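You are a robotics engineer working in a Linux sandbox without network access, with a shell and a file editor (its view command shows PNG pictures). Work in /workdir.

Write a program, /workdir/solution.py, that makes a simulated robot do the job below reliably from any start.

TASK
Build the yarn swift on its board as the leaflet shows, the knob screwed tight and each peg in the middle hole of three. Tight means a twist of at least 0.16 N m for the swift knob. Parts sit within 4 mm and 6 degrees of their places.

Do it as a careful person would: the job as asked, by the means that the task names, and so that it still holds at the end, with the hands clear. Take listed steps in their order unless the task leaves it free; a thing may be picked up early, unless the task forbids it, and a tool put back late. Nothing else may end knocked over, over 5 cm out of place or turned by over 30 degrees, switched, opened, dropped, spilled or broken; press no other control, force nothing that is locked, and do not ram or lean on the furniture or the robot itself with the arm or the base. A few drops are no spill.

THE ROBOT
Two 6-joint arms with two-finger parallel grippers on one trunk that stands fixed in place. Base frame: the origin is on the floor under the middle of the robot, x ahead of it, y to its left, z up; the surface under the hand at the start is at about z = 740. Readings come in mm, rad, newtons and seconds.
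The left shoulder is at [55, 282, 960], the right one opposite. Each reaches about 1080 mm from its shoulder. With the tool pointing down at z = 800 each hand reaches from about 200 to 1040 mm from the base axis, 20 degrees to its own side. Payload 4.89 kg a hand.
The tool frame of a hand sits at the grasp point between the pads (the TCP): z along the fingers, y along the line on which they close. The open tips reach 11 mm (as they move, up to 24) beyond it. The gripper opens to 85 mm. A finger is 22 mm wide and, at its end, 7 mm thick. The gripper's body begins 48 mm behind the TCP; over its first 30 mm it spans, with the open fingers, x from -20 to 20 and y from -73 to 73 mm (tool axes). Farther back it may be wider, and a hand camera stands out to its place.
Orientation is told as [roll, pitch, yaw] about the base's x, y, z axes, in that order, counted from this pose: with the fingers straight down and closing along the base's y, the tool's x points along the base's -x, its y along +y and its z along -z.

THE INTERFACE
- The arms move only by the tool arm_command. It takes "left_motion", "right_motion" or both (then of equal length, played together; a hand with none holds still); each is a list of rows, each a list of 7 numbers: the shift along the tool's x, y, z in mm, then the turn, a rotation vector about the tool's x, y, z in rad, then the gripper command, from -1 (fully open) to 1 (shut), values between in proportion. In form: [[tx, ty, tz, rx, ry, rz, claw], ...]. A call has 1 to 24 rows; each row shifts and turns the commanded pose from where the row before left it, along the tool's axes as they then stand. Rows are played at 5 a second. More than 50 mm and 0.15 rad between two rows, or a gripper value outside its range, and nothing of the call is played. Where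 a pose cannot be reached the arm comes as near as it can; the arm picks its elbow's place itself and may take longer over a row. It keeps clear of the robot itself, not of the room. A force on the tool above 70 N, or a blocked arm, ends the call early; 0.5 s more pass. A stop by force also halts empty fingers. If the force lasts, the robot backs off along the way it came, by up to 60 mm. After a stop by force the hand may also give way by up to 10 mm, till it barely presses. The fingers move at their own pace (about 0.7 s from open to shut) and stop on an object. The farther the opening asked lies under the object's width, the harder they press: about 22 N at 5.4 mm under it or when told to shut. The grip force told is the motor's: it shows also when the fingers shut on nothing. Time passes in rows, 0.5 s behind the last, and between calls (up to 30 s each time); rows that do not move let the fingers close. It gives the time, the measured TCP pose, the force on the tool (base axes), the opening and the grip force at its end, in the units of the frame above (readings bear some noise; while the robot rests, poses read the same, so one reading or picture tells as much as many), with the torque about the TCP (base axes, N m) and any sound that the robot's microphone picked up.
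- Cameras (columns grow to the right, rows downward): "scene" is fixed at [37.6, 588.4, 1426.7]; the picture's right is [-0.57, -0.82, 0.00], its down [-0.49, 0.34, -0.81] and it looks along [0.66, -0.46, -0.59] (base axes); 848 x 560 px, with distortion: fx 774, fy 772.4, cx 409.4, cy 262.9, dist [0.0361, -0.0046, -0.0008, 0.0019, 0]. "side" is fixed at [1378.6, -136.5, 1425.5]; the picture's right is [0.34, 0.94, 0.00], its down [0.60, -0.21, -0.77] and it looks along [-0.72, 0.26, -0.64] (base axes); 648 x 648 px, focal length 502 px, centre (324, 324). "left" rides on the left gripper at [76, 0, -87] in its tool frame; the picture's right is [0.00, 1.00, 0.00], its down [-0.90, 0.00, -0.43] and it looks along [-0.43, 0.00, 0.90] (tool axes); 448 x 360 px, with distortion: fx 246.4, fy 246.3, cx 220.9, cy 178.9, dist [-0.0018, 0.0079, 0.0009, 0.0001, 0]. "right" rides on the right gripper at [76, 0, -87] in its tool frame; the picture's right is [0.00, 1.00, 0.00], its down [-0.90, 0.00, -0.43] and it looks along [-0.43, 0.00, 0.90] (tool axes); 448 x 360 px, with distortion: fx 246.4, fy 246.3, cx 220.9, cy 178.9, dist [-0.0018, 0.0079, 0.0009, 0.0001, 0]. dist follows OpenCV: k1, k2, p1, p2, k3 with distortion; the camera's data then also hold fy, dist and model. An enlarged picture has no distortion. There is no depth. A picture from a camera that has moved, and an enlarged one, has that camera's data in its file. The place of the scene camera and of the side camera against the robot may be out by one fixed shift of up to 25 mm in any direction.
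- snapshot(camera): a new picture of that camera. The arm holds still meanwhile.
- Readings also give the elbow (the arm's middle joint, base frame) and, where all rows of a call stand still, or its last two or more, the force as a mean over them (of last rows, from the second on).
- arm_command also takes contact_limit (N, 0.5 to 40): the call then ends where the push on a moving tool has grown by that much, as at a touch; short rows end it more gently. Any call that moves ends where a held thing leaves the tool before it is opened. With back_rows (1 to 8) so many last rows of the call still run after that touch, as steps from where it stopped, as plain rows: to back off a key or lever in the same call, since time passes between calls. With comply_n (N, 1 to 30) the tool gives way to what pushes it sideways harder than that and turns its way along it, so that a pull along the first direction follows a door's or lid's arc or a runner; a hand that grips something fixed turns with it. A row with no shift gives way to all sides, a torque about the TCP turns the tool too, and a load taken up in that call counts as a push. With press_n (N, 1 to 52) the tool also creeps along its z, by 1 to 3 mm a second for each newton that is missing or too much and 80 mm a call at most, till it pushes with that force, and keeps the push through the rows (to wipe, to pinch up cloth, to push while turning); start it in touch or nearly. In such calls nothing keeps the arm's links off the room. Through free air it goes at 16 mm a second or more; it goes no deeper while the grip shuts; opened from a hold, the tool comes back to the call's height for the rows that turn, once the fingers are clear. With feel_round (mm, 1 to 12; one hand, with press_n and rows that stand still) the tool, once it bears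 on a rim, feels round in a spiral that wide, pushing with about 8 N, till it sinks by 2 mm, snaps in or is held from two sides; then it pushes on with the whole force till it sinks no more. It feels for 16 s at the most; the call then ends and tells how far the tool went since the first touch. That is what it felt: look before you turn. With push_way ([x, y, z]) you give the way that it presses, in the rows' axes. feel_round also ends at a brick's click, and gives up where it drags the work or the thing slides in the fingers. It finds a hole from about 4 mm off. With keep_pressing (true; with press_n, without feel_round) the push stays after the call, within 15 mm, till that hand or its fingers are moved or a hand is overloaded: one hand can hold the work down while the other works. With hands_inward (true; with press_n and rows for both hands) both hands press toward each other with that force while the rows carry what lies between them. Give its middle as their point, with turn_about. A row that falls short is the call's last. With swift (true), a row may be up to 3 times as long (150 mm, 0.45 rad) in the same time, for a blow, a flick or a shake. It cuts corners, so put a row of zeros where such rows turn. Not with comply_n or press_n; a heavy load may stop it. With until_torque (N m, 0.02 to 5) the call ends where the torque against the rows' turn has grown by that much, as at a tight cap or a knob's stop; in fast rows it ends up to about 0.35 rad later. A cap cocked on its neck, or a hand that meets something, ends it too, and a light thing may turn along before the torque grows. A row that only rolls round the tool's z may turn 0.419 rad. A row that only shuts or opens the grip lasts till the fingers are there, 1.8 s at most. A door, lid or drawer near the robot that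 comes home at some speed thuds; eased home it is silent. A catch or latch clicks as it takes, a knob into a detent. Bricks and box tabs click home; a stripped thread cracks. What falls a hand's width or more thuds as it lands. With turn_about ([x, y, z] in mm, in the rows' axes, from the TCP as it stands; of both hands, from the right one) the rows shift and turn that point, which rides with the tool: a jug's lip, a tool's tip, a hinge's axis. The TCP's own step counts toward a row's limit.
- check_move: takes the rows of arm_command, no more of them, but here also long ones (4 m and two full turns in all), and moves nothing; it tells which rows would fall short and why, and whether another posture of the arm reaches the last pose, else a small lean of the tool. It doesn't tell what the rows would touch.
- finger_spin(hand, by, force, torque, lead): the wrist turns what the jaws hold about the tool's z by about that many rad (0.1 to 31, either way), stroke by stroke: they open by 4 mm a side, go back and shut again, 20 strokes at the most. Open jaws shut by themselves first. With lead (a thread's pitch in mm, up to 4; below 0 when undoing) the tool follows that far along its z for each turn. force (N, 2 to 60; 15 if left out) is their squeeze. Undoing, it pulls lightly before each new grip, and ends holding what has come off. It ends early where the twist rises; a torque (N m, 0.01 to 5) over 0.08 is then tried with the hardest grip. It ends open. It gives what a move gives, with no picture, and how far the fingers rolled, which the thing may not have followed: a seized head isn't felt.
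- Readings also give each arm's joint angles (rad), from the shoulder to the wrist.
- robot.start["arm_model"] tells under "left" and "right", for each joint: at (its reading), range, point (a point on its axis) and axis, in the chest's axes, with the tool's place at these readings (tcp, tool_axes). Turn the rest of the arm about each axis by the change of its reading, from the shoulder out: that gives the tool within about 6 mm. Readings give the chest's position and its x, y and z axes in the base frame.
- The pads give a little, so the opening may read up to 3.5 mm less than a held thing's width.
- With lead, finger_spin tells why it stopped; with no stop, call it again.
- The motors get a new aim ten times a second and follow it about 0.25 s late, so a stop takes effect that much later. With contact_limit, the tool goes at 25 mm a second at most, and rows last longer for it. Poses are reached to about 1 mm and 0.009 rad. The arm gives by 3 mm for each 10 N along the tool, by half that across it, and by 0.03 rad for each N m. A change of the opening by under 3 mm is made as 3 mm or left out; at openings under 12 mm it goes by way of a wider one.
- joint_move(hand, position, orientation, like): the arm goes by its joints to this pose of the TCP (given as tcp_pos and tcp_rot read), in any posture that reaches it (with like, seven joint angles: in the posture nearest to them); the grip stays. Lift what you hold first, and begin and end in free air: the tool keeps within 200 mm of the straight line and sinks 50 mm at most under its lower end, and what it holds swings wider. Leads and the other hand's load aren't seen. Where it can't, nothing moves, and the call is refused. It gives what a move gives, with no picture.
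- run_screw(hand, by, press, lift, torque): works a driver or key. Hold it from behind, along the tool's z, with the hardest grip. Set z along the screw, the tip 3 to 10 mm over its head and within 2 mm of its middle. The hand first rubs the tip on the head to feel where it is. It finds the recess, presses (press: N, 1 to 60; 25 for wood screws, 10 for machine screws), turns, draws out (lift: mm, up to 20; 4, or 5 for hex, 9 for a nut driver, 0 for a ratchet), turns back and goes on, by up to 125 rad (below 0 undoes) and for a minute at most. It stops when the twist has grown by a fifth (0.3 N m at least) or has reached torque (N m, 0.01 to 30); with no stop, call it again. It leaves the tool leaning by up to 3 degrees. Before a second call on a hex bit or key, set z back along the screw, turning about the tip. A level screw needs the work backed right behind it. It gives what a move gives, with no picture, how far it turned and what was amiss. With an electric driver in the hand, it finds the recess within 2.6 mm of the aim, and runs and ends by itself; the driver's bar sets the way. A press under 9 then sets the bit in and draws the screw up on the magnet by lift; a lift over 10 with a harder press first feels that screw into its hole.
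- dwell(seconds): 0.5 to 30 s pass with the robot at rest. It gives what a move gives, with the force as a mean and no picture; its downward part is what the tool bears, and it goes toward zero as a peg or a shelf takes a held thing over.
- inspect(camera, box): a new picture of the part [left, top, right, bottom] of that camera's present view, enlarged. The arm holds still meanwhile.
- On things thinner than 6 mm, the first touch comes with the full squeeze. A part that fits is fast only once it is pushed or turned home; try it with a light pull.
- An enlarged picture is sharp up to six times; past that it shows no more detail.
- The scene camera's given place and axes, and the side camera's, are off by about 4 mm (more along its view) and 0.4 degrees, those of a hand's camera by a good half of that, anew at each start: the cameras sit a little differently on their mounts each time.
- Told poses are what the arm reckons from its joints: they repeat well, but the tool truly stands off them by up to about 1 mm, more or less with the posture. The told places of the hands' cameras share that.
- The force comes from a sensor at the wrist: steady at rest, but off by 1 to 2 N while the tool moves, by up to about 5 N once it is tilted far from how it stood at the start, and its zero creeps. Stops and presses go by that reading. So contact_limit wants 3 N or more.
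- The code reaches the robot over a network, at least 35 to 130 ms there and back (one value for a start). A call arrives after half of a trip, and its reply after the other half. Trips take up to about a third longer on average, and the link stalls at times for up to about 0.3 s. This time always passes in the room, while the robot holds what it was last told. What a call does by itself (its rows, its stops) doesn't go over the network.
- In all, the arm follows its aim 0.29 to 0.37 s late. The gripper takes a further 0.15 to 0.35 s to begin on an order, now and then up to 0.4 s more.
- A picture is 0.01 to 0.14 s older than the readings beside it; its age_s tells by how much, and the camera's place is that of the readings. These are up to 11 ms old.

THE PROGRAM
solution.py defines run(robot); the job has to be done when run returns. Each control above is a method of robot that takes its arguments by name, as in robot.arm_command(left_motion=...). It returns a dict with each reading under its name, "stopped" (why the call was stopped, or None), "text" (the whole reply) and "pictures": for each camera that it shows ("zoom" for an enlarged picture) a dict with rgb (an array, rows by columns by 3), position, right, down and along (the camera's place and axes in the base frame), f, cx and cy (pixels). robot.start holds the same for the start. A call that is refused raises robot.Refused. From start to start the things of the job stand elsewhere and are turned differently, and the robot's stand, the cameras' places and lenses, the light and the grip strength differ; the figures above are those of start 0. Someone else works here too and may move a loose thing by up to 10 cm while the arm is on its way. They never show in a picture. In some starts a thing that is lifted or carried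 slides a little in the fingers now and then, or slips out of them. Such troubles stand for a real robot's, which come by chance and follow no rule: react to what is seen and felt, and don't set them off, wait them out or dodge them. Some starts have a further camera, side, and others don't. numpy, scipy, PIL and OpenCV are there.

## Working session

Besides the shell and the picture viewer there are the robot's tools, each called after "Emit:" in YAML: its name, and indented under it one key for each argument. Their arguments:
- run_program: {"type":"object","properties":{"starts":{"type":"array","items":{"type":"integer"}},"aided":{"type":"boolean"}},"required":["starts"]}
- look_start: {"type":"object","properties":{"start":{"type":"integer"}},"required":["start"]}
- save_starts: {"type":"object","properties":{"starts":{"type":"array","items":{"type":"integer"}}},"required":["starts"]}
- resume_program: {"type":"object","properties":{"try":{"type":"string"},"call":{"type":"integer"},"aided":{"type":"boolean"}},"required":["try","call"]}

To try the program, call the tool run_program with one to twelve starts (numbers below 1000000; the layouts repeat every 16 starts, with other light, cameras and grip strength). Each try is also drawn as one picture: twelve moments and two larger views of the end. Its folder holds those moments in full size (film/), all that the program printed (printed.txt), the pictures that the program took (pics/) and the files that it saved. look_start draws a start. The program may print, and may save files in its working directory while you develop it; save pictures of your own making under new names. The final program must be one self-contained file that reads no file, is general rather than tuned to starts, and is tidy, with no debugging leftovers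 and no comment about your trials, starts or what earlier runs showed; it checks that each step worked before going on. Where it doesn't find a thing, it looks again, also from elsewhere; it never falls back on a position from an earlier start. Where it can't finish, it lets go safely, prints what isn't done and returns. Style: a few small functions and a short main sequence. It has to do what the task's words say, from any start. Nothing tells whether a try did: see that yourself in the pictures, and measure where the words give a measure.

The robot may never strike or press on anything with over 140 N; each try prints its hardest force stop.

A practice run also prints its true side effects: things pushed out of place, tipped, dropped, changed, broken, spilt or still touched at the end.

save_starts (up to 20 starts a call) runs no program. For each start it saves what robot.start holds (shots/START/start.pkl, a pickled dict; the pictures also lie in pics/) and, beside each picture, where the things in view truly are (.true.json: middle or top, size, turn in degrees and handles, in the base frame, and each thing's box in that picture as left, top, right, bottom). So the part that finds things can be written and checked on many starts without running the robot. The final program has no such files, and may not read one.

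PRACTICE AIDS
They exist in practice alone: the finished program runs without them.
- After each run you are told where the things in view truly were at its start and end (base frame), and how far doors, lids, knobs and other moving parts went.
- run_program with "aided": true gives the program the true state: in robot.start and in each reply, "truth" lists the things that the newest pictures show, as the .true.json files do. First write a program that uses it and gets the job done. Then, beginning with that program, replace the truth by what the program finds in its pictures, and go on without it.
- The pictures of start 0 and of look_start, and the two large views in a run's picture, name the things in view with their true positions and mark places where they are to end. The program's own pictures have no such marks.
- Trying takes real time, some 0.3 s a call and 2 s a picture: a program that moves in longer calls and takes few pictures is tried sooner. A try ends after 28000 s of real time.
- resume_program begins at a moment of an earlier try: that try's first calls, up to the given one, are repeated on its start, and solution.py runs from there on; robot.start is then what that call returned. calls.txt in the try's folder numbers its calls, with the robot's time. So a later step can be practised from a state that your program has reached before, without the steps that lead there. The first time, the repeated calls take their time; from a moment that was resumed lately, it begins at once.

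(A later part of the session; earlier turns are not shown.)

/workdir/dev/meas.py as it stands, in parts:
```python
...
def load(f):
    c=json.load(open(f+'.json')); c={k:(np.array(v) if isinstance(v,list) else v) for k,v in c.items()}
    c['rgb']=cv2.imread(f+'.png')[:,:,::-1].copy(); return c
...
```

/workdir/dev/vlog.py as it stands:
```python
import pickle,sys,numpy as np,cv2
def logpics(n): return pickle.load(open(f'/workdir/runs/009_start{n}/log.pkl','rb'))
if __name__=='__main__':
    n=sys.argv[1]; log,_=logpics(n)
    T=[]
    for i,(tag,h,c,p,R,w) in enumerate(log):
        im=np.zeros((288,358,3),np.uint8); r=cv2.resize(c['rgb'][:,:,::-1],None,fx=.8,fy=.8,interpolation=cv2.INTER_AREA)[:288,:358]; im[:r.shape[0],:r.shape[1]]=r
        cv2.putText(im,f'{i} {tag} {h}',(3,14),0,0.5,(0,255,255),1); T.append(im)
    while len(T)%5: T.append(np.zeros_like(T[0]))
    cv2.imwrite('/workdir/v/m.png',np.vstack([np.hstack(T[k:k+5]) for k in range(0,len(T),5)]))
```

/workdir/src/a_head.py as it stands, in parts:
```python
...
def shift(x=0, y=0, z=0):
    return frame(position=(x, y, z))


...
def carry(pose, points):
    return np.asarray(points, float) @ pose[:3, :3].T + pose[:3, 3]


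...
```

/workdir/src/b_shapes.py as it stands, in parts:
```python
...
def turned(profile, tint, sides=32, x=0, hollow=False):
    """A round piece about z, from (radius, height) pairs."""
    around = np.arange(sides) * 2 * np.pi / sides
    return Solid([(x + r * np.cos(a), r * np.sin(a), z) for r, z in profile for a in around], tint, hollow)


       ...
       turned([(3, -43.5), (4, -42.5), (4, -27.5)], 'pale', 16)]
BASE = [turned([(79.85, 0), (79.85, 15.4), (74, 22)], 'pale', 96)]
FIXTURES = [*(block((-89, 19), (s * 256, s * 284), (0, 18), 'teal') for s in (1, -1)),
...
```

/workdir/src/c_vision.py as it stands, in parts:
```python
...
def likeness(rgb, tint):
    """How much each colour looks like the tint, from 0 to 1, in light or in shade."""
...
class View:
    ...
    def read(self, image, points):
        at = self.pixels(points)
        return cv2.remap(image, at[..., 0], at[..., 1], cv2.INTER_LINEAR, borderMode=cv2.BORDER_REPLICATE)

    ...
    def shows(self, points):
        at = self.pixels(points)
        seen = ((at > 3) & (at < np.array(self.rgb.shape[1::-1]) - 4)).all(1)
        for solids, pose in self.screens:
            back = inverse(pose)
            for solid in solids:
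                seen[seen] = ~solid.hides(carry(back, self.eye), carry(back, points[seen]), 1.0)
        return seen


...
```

View /workdir/v/m.png

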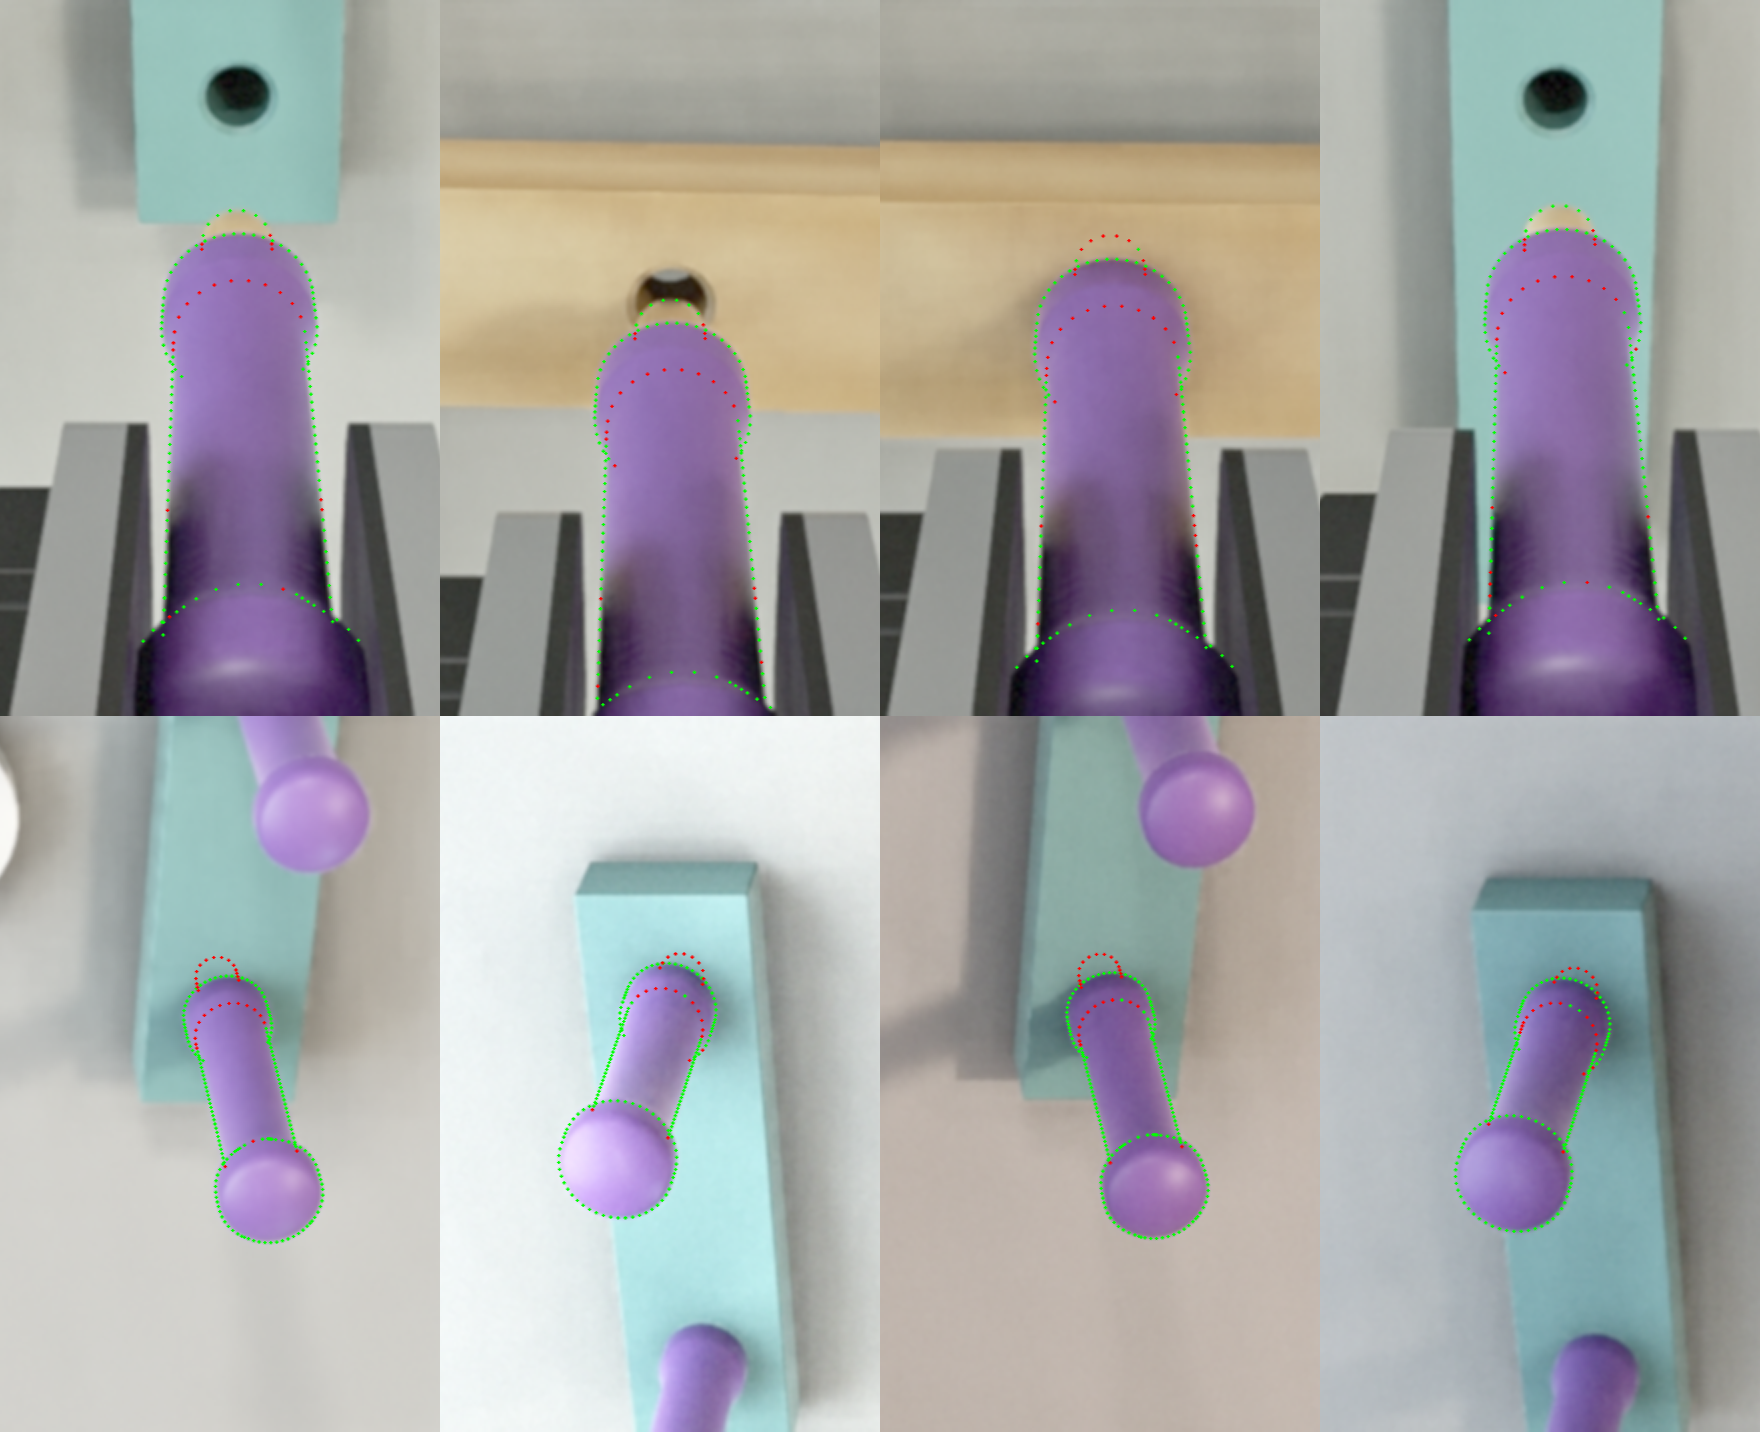

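```bash
cd /workdir && python - <<'E'
s=open('src/b_shapes.py').read()
a=s.index("PEG = ["); b=s.index("BASE = [")
s=s[:a]+"""PEG = [turned([(6.4, 30), (9, 34.7), (9, 39.2), (7.8, 41.5), (4, 43.5)], 'purple', 24),
       turned([(6.75, -25), (6.3, 32)], 'purple', 24),
       turned([(8, -27.5), (8, -21), (6.7, -19)], 'purple', 24),
       turned([(3, -43.7), (4, -42.7), (4, -26)], 'pale', 16)]
"""+s[b:]
open('src/b_shapes.py','w').write(s)
s=open('src/c_vision.py').read()
s=s.replace("carry(back, points[seen]), 1.0)","carry(back, points[seen]), 0)")
s+='''
def search(solids, view, rests, ground, count):
    """The likeliest poses of a shape, by colour alone.

    Each of rests is the shape's pose when it lies about the origin; ground holds the points it may lie on.
    """
    maps = {tint: likeness(view.rgb, tint) for tint in {solid.tint for solid in solids}}
    tint = solids[0].tint
    ground = ground[view.shows(ground)]
    results = []
    for rest in rests:
        inner, rim = probes(solids, rest)
        seeds = np.concatenate([view.read(maps[tint], chunk[None] + inner[tint][0])[0]
                                for chunk in np.array_split(ground, len(ground) // 30000 + 1)])
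        spots = ground[np.argsort(-seeds)[:4000]]
        score = -view.read(maps[tint], spots[:, None] + rim).mean(1)
        for name, points in inner.items():
            score += view.read(maps[name], spots[:, None] + points).sum(1) / sum(map(len, inner.values()))
        results += [(score[n], shift(*spots[n]) @ rest) for n in np.argsort(-score)[:60]]
    best = []
    for score, pose in sorted(results, key=lambda result: -result[0]):
        if all(np.linalg.norm(pose[:3, 3] - other[:3, 3]) > 20 for other in best) and len(best) < count:
            best.append(pose)
    return best
'''
E
echo
```

```text
(no output)
```

```bash
cd /workdir && ls runs/008_start13/film runs/007_start13 && tail -5 runs/008_start13/printed.txt | cut -c1-400; cat dev/e4.py | head -60; cut -c1-200 runs/007_start13/printed.txt | head -40
```

```text
runs/007_start13:
calls.txt
film
film.png
pics
printed.txt
solution.py

runs/008_start13/film:
00_145s.png
01_212s.png
02_229s.png
03_241s.png
04_250s.png
05_251s.png
06_255s.png
07_269s.png
08_283s.png
09_284s.png
10_288s.png
11_288s.png
back left t 283.9 p [699.  151.6 867.9] rot [0.005, 0.002, -0.005] w 17.6 g 41.9 f [-0.1  0.1 -0.4] m [-0.03, 0.0, 0.0] q7 0.201 []
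  T swift arm 705.0 -39.0 793.0 yaw -94.0 tilt 0;  T swift peg 698.0 151.0 831.0 yaw -91.0 tilt 0;  T swift peg 716.0 110.0 829.0 yaw -87.0 tilt 0;  T swift peg 635.0 -310.0 797.0 yaw -90.0 tilt 0;
back left t 285.3 p [698.9 151.5 871.1] rot [0.005, 0.002, -0.005] w 17.6 g 42.1 f [ 0.6 -0.1 -1. ] m [-0.01, 0.08, 0.0] q7 0.201 []
  T swift arm 705.0 -39.0 793.0 yaw -94.0 tilt 0;  T swift peg 698.0 151.0 834.0 yaw -91.0 tilt 0;  T swift peg 716.0 110.0 829.0 yaw -87.0 tilt 0;  T swift peg 635.0 -310.0 797.0 yaw -90.0 tilt 0;
  T swift arm 705.0 -39.0 793.0 yaw -94.0 tilt 0;  T swift peg 631.0 163.0 760.0 yaw -97.0 tilt 89;  T swift peg 716.0 110.0 829.0 yaw -87.0 tilt 0;  T swift peg 635.0 -310.0 797.0 yaw -90.0 tilt 0;  T swift peg 705.0 -310.0 797.0 yaw -90.0 tilt 0;  T wift base 705.0 -39.0 783.0 yaw -91.0 tilt 0;
def run(robot):
    L,H=Hand(robot,'left'),Hand(robot,'right')
    H.say('start'); t=time.time()
    def roll(a,dz=0,**kw):
        n=int(np.ceil(abs(a)/kw.pop('per',0.4)))
        return H.rows([[0,0,dz/n,0,0,a/n,H.claw]]*n,**kw)
    H.grip(42); roll(-8*0.6283); H.go([705,-39.5,834]); H.grip(0); H.say('regrip')
    roll(5*0.6283,dz=0.5); H.say('turn'); tr(H,'knob','base','dark')
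    H.grip(42); roll(-5*0.6283); H.go([705,-39.5,833.5]); H.grip(0); H.say('regrip')
    H.rows([[0,0,1.5,0,0,0,1]]*4); H.say('press')
    for k in range(30):
        roll(0.15,per=0.075); H.say('tight'); tr(H,'knob','base','dark')
        if abs(H.m[2])>0.3: break
    print(time.time()-t)
    H.take(robot.dwell(seconds=1)); H.say('dwell')
    for k in range(8):
        roll(-0.04,per=0.04); H.say('undo'); tr(H,'knob','base','dark')
    for k in range(12):
        roll(0.06,per=0.06); H.say('tight'); tr(H,'knob','base','dark')
        if abs(H.m[2])>0.3: break
    H.rows([[0,0,-1.5,0,0,0,1]]*4); H.say('unpress')
    H.grip(50); H.go([705,-40,920]); H.go([600,-300,1000],down()); tr(H,'knob','base','dark','pale')
    L.go([705,230,900],down()); L.grip(40); L.go([705,230,835],down()); L.go([705,230,835],down()); L.grip(0); L.say('peg')
    L.go([705,230,845],step=2); L.say('pull'); L.go([705,230,900]); L.say('up'); look(L,[705,230,850],70)
    L.go([705,110,900],down()); L.go([705,110,889],down()); L.say('hover'); look(L,[705,110,820],70)
    for k in range(12):
        L.go(L.p+[0,0,-2.2],step=1); L.say('down')
        if L.f[2]>3: tr(L,'peg','base','pale')
        if L.f[2]>10: break
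    look(L,[705,110,810],70)
    L.grip(40); L.go([705,110,940]); tr(L,'peg','base','pale')
start right t 211.7 p [705.4 -39.3 838.5] rot [0.003, 0.0, -2.269] w 45.6 g 0.1 f [ 0.  -0.7  0.2] m [0.09, 0.02, 0.0] q7 2.623 ['fingers rolled: 15.708', 'strokes: 6']
regrip right t 219.5 p [704.6 -39.9 834. ] rot [0.0, -0.002, 2.756] w 31.5 g 41.6 f [ 0.  -0.1 -0.3] m [0.02, -0.02, 0.02] q7 -2.403 []
turn right t 221.8 p [704.9 -40.3 833.5] rot [0.0, -0.002, -0.384] w 31.5 g 41.5 f [-0.4 -1.1 -0.2] m [0.05, -0.08, 0.02] q7 0.737 []
  T swift arm 704.0 -39.0 793.0 yaw -1.0 tilt 0;  T wift knob 704.0 -40.0 820.0 yaw 16.0 tilt 0;  T wift base 704.0 -40.0 783.0 yaw -91.0 tilt 0;
regrip right t 227.7 p [705.  -39.5 834. ] rot [-0.003, 0.002, 2.758] w 31.5 g 41.7 f [-0.6 -1.   0.1] m [0.04, -0.08, -0.03] q7 -2.405 []
press right t 229.2 p [705.  -39.5 834. ] rot [-0.003, 0.002, 2.758] w 31.5 g 41.2 f [-3.3 -2.1 12. ] m [-0.01, 0.06, 0.0] q7 -2.405 []
tight right t 230.3 p [705.  -39.5 834. ] rot [-0.005, 0.003, 2.611] w 31.5 g 41.7 f [-3.6 -1.8 11.9] m [-0.06, 0.08, 0.03] q7 -2.258 []
  T swift arm 705.0 -39.0 793.0 yaw -1.0 tilt 0;  T wift knob 705.0 -39.0 820.0 yaw 8.0 tilt 0;  T wift base 705.0 -39.0 783.0 yaw -91.0 tilt 0;
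tight right t 231.5 p [705.  -39.5 834. ] rot [-0.007, 0.004, 2.461] w 31.5 g 41.9 f [-3.6 -2.2 12.5] m [-0.01, 0.06, 0.03] q7 -2.108 []
  T swift arm 705.0 -39.0 793.0 yaw -1.0 tilt 0;  T wift knob 705.0 -39.0 820.0 yaw -1.0 tilt 0;  T wift base 705.0 -39.0 783.0 yaw -91.0 tilt 0;
tight right t 232.7 p [705.1 -39.4 833.9] rot [-0.007, 0.004, 2.313] w 31.5 g 41.7 f [-3.3 -2.  10.4] m [0.01, -0.13, 0.03] q7 -1.958 []
  T swift arm 705.0 -39.0 793.0 yaw -1.0 tilt 0;  T wift knob 705.0 -39.0 819.0 yaw -10.0 tilt 0;  T wift base 705.0 -39.0 783.0 yaw -91.0 tilt 0;
tight right t 233.9 p [705.1 -39.4 833.9] rot [-0.007, 0.005, 2.161] w 31.5 g 41.2 f [-3.6 -2.1 11.1] m [0.09, -0.1, 0.05] q7 -1.806 []
  T swift arm 705.0 -39.0 793.0 yaw -1.0 tilt 0;  T wift knob 705.0 -39.0 819.0 yaw -18.0 tilt 0;  T wift base 705.0 -39.0 783.0 yaw -91.0 tilt 0;
tight right t 235.1 p [705.1 -39.3 833.9] rot [-0.008, 0.007, 2.011] w 31.5 g 41.6 f [-3.8 -1.6 11.9] m [-0.02, 0.06, 0.02] q7 -1.656 []
  T swift arm 705.0 -39.0 793.0 yaw -1.0 tilt 0;  T wift knob 705.0 -39.0 819.0 yaw -27.0 tilt 0;  T wift base 705.0 -39.0 783.0 yaw -91.0 tilt 0;
tight right t 236.3 p [705.2 -39.3 833.8] rot [-0.007, 0.005, 1.86] w 31.5 g 41.9 f [-4.5 -1.7 11.5] m [0.04, -0.16, 0.04] q7 -1.504 []
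  T swift arm 705.0 -39.0 793.0 yaw -1.0 tilt 0;  T wift knob 705.0 -39.0 819.0 yaw -36.0 tilt 0;  T wift base 705.0 -39.0 783.0 yaw -91.0 tilt 0;
tight right t 237.5 p [705.2 -39.3 833.8] rot [-0.007, 0.005, 1.712] w 31.5 g 41.3 f [-3.2 -1.7 11.8] m [0.0, 0.16, 0.04] q7 -1.356 []
  T swift arm 705.0 -39.0 793.0 yaw -1.0 tilt 0;  T wift knob 705.0 -39.0 819.0 yaw -44.0 tilt 0;  T wift base 705.0 -39.0 783.0 yaw -91.0 tilt 0;
tight right t 238.7 p [705.3 -39.3 833.8] rot [-0.005, 0.004, 1.562] w 31.5 g 41.2 f [-2.7 -1.5 12. ] m [0.01, 0.15, 0.02] q7 -1.208 []
  T swift arm 705.0 -39.0 793.0 yaw -1.0 tilt 0;  T wift knob 705.0 -39.0 819.0 yaw -53.0 tilt 0;  T wift base 705.0 -39.0 783.0 yaw -91.0 tilt 0;
tight right t 239.9 p [705.3 -39.3 833.8] rot [-0.004, 0.002, 1.412] w 31.5 g 42.0 f [-2.4 -1.6 12. ] m [0.0, 0.17, 0.03] q7 -1.058 []
  T swift arm 705.0 -39.0 793.0 yaw -1.0 tilt 0;  T wift knob 705.0 -39.0 819.0 yaw -62.0 tilt 0;  T wift base 705.0 -39.0 783.0 yaw -91.0 tilt 0;
tight right t 241.1 p [705.3 -39.3 833.8] rot [-0.004, 0.002, 1.258] w 31.5 g 41.9 f [-2.9 -2.  12. ] m [0.09, 0.08, 0.02] q7 -0.906 []
  T swift arm 705.0 -39.0 793.0 yaw -1.0 tilt 0;  T wift knob 705.0 -39.0 819.0 yaw -71.0 tilt 0;  T wift base 705.0 -39.0 783.0 yaw -91.0 tilt 0;
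tight right t 242.3 p [705.3 -39.3 833.8] rot [-0.002, 0.0, 1.11] w 31.5 g 41.7 f [-2.7 -1.5 12. ] m [-0.02, 0.08, 0.03] q7 -0.757 []
  T swift arm 705.0 -39.0 793.0 yaw -1.0 tilt 0;  T wift knob 705.0 -39.0 819.0 yaw -79.0 tilt 0;  T wift base 705.0 -39.0 783.0 yaw -91.0 tilt 0;
tight right t 243.5 p [705.3 -39.3 833.7] rot [0.0, -0.002, 0.962] w 31.3 g 42.2 f [-2.2 -1.8 12.1] m [0.02, 0.15, 0.04] q7 -0.609 []
  T swift arm 705.0 -39.0 793.0 yaw -1.0 tilt 0;  T wift knob 705.0 -39.0 819.0 yaw -88.0 tilt 0;  T wift base 705.0 -39.0 783.0 yaw -91.0 tilt 0;
tight right t 244.7 p [705.3 -39.3 833.7] rot [0.002, -0.003, 0.811] w 31.3 g 42.0 f [-3.1 -2.  12.4] m [0.05, 0.05, 0.03] q7 -0.461 []
  T swift arm 705.0 -39.0 793.0 yaw -1.0 tilt 0;  T wift knob 705.0 -39.0 819.0 yaw -97.0 tilt 0;  T wift base 705.0 -39.0 783.0 yaw -91.0 tilt 0;
tight right t 245.9 p [705.3 -39.2 833.7] rot [0.002, -0.004, 0.662] w 31.3 g 41.6 f [-3.2 -2.8 11.7] m [0.43, 0.11, 0.03] q7 -0.309 []
  T swift arm 705.0 -39.0 793.0 yaw -1.0 tilt 0;  T wift knob 705.0 -39.0 819.0 yaw -105.0 tilt 0;  T wift base 705.0 -39.0 783.0 yaw -91.0 tilt 0;
tight right t 247.1 p [705.3 -39.2 833.7] rot [0.004, -0.005, 0.508] w 31.3 g 41.4 f [-3.5 -1.6 11.6] m [-0.03, 0.05, 0.03] q7 -0.155 []
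  T swift arm 705.0 -39.0 793.0 yaw -1.0 tilt 0;  T wift knob 705.0 -39.0 819.0 yaw -114.0 tilt 0;  T wift base 705.0 -39.0 783.0 yaw -91.0 tilt 0;
tight right t 248.3 p [705.3 -39.1 833.7] rot [0.004, -0.007, 0.358] w 31.3 g 42.0 f [-3.4 -2.1 11.9] m [-0.03, 0.08, 0.04] q7 -0.005 []
  T swift arm 705.0 -39.0 793.0 yaw -1.0 tilt 0;  T wift knob 705.0 -39.0 819.0 yaw -123.0 tilt 0;  T wift base 705.0 -39.0 783.0 yaw -91.0 tilt 0;
tight right t 249.4 p [705.3 -39.  833.6] rot [0.004, -0.007, 0.206] w 31.3 g 41.3 f [-3.4 -3.6 12.4] m [0.19, 0.13, 0.03] q7 0.145 []
  T swift arm 705.0 -39.0 793.0 yaw -1.0 tilt 0;  T wift knob 705.0 -39.0 819.0 yaw -132.0 tilt 0;  T wift base 705.0 -39.0 783.0 yaw -91.0 tilt 0;
```

View /workdir/runs/008_start13/film.png

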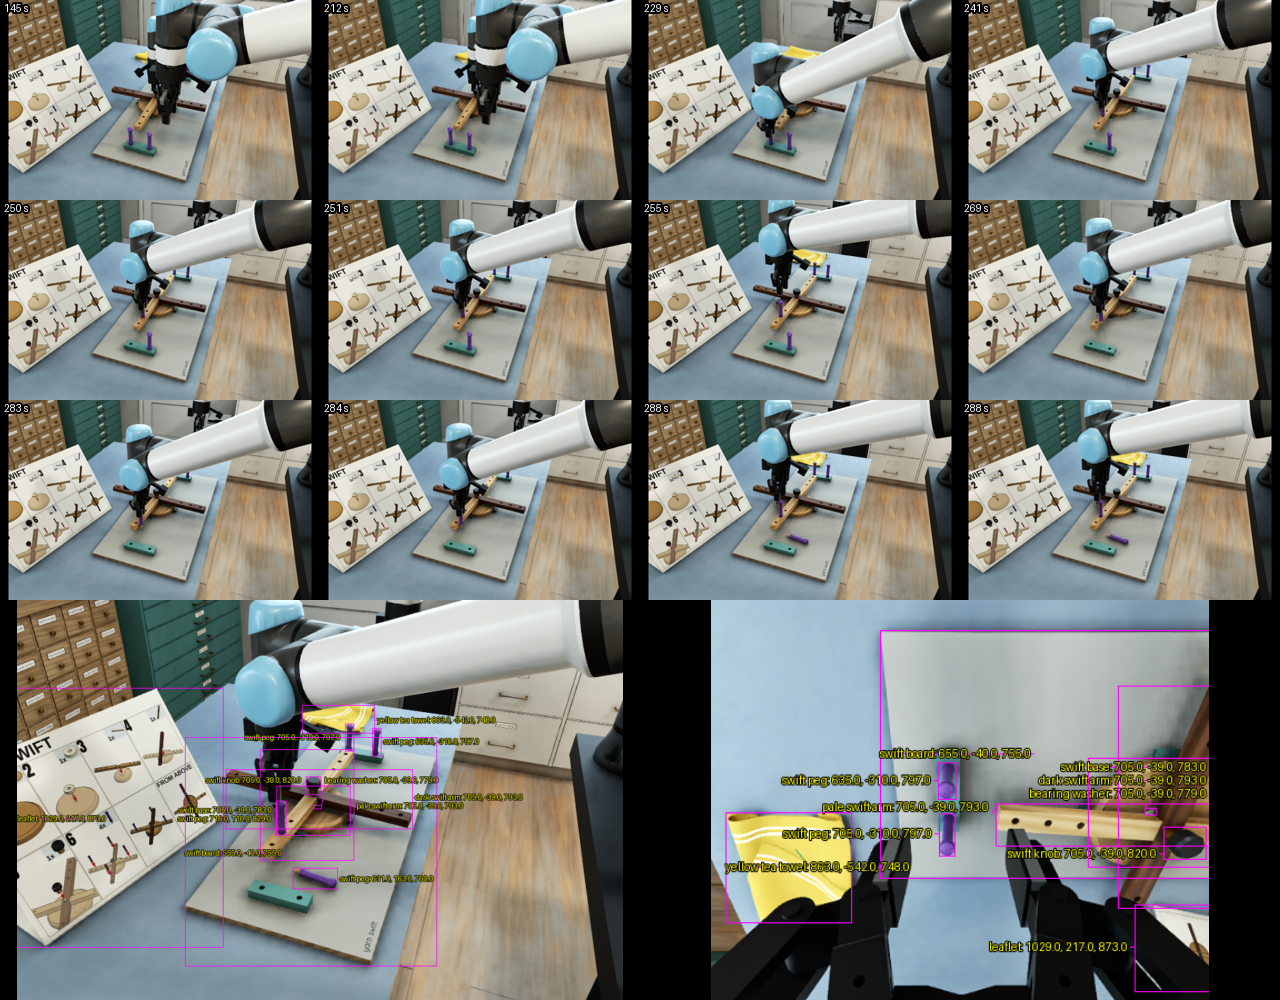

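```bash
cd /workdir && python - <<'E'
import json,glob,numpy as np
for n in range(16):
    th={}
    for f in glob.glob(f'shots/{n}/pics/*.true.json'):
        for t in json.load(open(f))['things']: th[t['name']]=t
    S=np.array(th['swift board']['centre'])+[50,0,0]
    o=f'{n:2d}'
    for k,t in th.items():
        if 'swift' in k or 'washer' in k: continue
        o+=f" | {k[:12]} {(np.array(t['centre'])-S)[:2].astype(int)} {[int(x) for x in t['size']]} {t['yaw']:.0f} {t['foot_top_z'][1]:.0f}"
    print(o)
E
sed -n 1,200p dev/e3.py | head -40; grep -n -i "knob" -A0 runs/005_start13/printed.txt | cut -c1-150 | head -5; sed -n '/knob/,$p' runs/005_start13/printed.txt | cut -c1-190 | tail -32
```

```text
 0
 1
 2
def run(robot):
    L,H=Hand(robot,'left'),Hand(robot,'right')
    H.say('start'); t=time.time()
    def roll(a,**kw):
        n=int(np.ceil(abs(a)/kw.pop('per',0.4)))
        return H.rows([[0,0,0,0,0,a/n,H.claw]]*n,**kw)
    H.claw=1
    roll(2.4,press_n=4,until_torque=0.1); H.say('first'); tr(H,'knob','base')
    for k in range(10):
        H.grip(42); roll(-8*0.6283); H.grip(0); H.say('regrip')
        r=roll(8*0.6283,press_n=4,until_torque=0.1); H.say('turn'); tr(H,'knob','base','dark'); print(time.time()-t)
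        if r['stopped']: break
    H.grip(42); roll(-3*0.6283); H.grip(0); H.say('regrip')
    H.rows([[0]*6+[1]]*4,press_n=20); H.say('press')
    for k in range(10):
        roll(0.1,per=0.03,press_n=20); H.say('tight'); tr(H,'knob','base','dark')
        if abs(H.m[2])>0.3: break
22:knob right t 71.5 p [ 807.2 -180.1  784. ] rot [0.002, 0.0, -0.002] w 31.3 g 41.1 f [ 0.3 -0.5  1. ] m [0.1, 0.06, 0.02] stop None ["right joints a
--
24:knob down right t 77.6 p [705.1 -39.8 841.2] rot [0.002, 0.0, -0.002] w 31.3 g 41.4 f [ 0.  -0.1 -1.2] m [0.01, 0.01, 0.01] stop stopped in row 8 (
25:   T {'name': 'swift knob', 'centre': [705.0, -39.0, 827.0], 'yaw': -34.0, 'tilt': 0, 'foot_top_z': [811.0, 843.0]}
--
knob right t 71.5 p [ 807.2 -180.1  784. ] rot [0.002, 0.0, -0.002] w 31.3 g 41.1 f [ 0.3 -0.5  1. ] m [0.1, 0.06, 0.02] stop None ["right joints allow a turn about the tool's z of: [2.793, 
hover right t 75.4 p [705.2 -39.7 853.1] rot [0.0, 0.0, -0.002] w 31.3 g 41.5 f [-0.4 -0.6 -0.7] m [0.08, -0.07, 0.03] stop None ["right joints allow a turn about the tool's z of: [2.618, -3
knob down right t 77.6 p [705.1 -39.8 841.2] rot [0.002, 0.0, -0.002] w 31.3 g 41.4 f [ 0.  -0.1 -1.2] m [0.01, 0.01, 0.01] stop stopped in row 8 (right hand): the force on the tool changed 
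   T {'name': 'swift knob', 'centre': [705.0, -39.0, 827.0], 'yaw': -34.0, 'tilt': 0, 'foot_top_z': [811.0, 843.0]}
spin right t 145.3 p [705. -40. 840.] rot [0.0, -0.002, -2.269] w 45.6 g 0.0 f [-0.3  0.2  0.2] m [-0.03, -0.04, 0.0] stop None ['fingers rolled: 17.977', 'strokes: 7']
   T {'name': 'pale swift arm', 'centre': [705.0, -39.0, 793.0], 'yaw': -90.0, 'tilt': 0, 'foot_top_z': [784.0, 802.0]}
   T {'name': 'dark swift arm', 'centre': [705.0, -40.0, 793.0], 'yaw': 0.0, 'tilt': 0, 'foot_top_z': [784.0, 802.0]}
   T {'name': 'swift knob', 'centre': [705.0, -40.0, 823.0], 'yaw': 16.0, 'tilt': 0, 'foot_top_z': [807.0, 839.0]}
   T {'name': 'swift base', 'centre': [705.0, -40.0, 783.0], 'yaw': -90.0, 'tilt': 0, 'foot_top_z': [752.0, 815.0]}
spin right t 211.7 p [705.1 -39.4 838.4] rot [0.004, 0.0, -2.269] w 45.6 g 0.1 f [ 0.  -0.7  0.2] m [0.09, 0.02, 0.0] stop None ['fingers rolled: 15.708', 'strokes: 6']
   T {'name': 'pale swift arm', 'centre': [705.0, -39.0, 793.0], 'yaw': -91.0, 'tilt': 0, 'foot_top_z': [784.0, 802.0]}
   T {'name': 'dark swift arm', 'centre': [705.0, -39.0, 793.0], 'yaw': -1.0, 'tilt': 0, 'foot_top_z': [784.0, 802.0]}
   T {'name': 'swift knob', 'centre': [705.0, -39.0, 820.0], 'yaw': -164.0, 'tilt': 0, 'foot_top_z': [804.0, 836.0]}
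   T {'name': 'swift base', 'centre': [705.0, -39.0, 783.0], 'yaw': -91.0, 'tilt': 0, 'foot_top_z': [752.0, 815.0]}
spin right t 286.0 p [703.7 -39.6 837.6] rot [-0.008, -0.004, 0.609] w 46.0 g 0.0 f [-0.9  0.   0. ] m [0.0, -0.12, -0.01] stop the twist at the wrist rose to the torque asked for ['fingers 
   T {'name': 'pale swift arm', 'centre': [704.0, -39.0, 793.0], 'yaw': 13.0, 'tilt': 0, 'foot_top_z': [784.0, 802.0]}
   T {'name': 'dark swift arm', 'centre': [704.0, -39.0, 793.0], 'yaw': 103.0, 'tilt': 0, 'foot_top_z': [784.0, 802.0]}
   T {'name': 'swift knob', 'centre': [703.0, -39.0, 819.0], 'yaw': -70.0, 'tilt': 0, 'foot_top_z': [803.0, 835.0]}
   T {'name': 'swift base', 'centre': [703.0, -39.0, 783.0], 'yaw': 4.0, 'tilt': 0, 'foot_top_z': [752.0, 815.0]}Traceback (most recent call last):
  File "<stdin>", line 6, in <module>
KeyError: 'swift board'
```

```bash
cd /workdir && python - <<'E'
import sys; sys.path.insert(0,'dev')
import json,glob,numpy as np
from vlog import logpics
for n in [0,1,2,3,4,5,6,8,10,11,14,15]:
    log,th=logpics(n)
    S=np.array([t for t in th if 'pale' in t['name']][0]['centre'])+[120,0,0]
    o=f'{n:2d}'; seen=set()
    for t in th:
        k=t['name']
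        if 'swift' in k or 'washer' in k or k in seen: continue
        seen.add(k)
        o+=f" | {k[:9]} {(np.array(t['centre'])-S)[:2].astype(int)} {[int(x) for x in t['size']]} {t['yaw']:.0f} {t['foot_top_z'][1]:.0f}"
    print(o)
E
```

```text
 0 | leaflet [264 345] [420, 193, 265] -81 1005
 1
 2 | leaflet [324 279] [420, 193, 265] -86 1005
 3 | leaflet [279 299] [420, 193, 265] -81 1005
 4
 5 | leaflet [260 366] [420, 193, 265] -82 1005
 6
 8
10
11 | leaflet [279 288] [420, 193, 265] -86 1005
14 | leaflet [250 338] [420, 193, 265] -86 1005
15 | leaflet [358 237] [420, 193, 265] -71 1005
```

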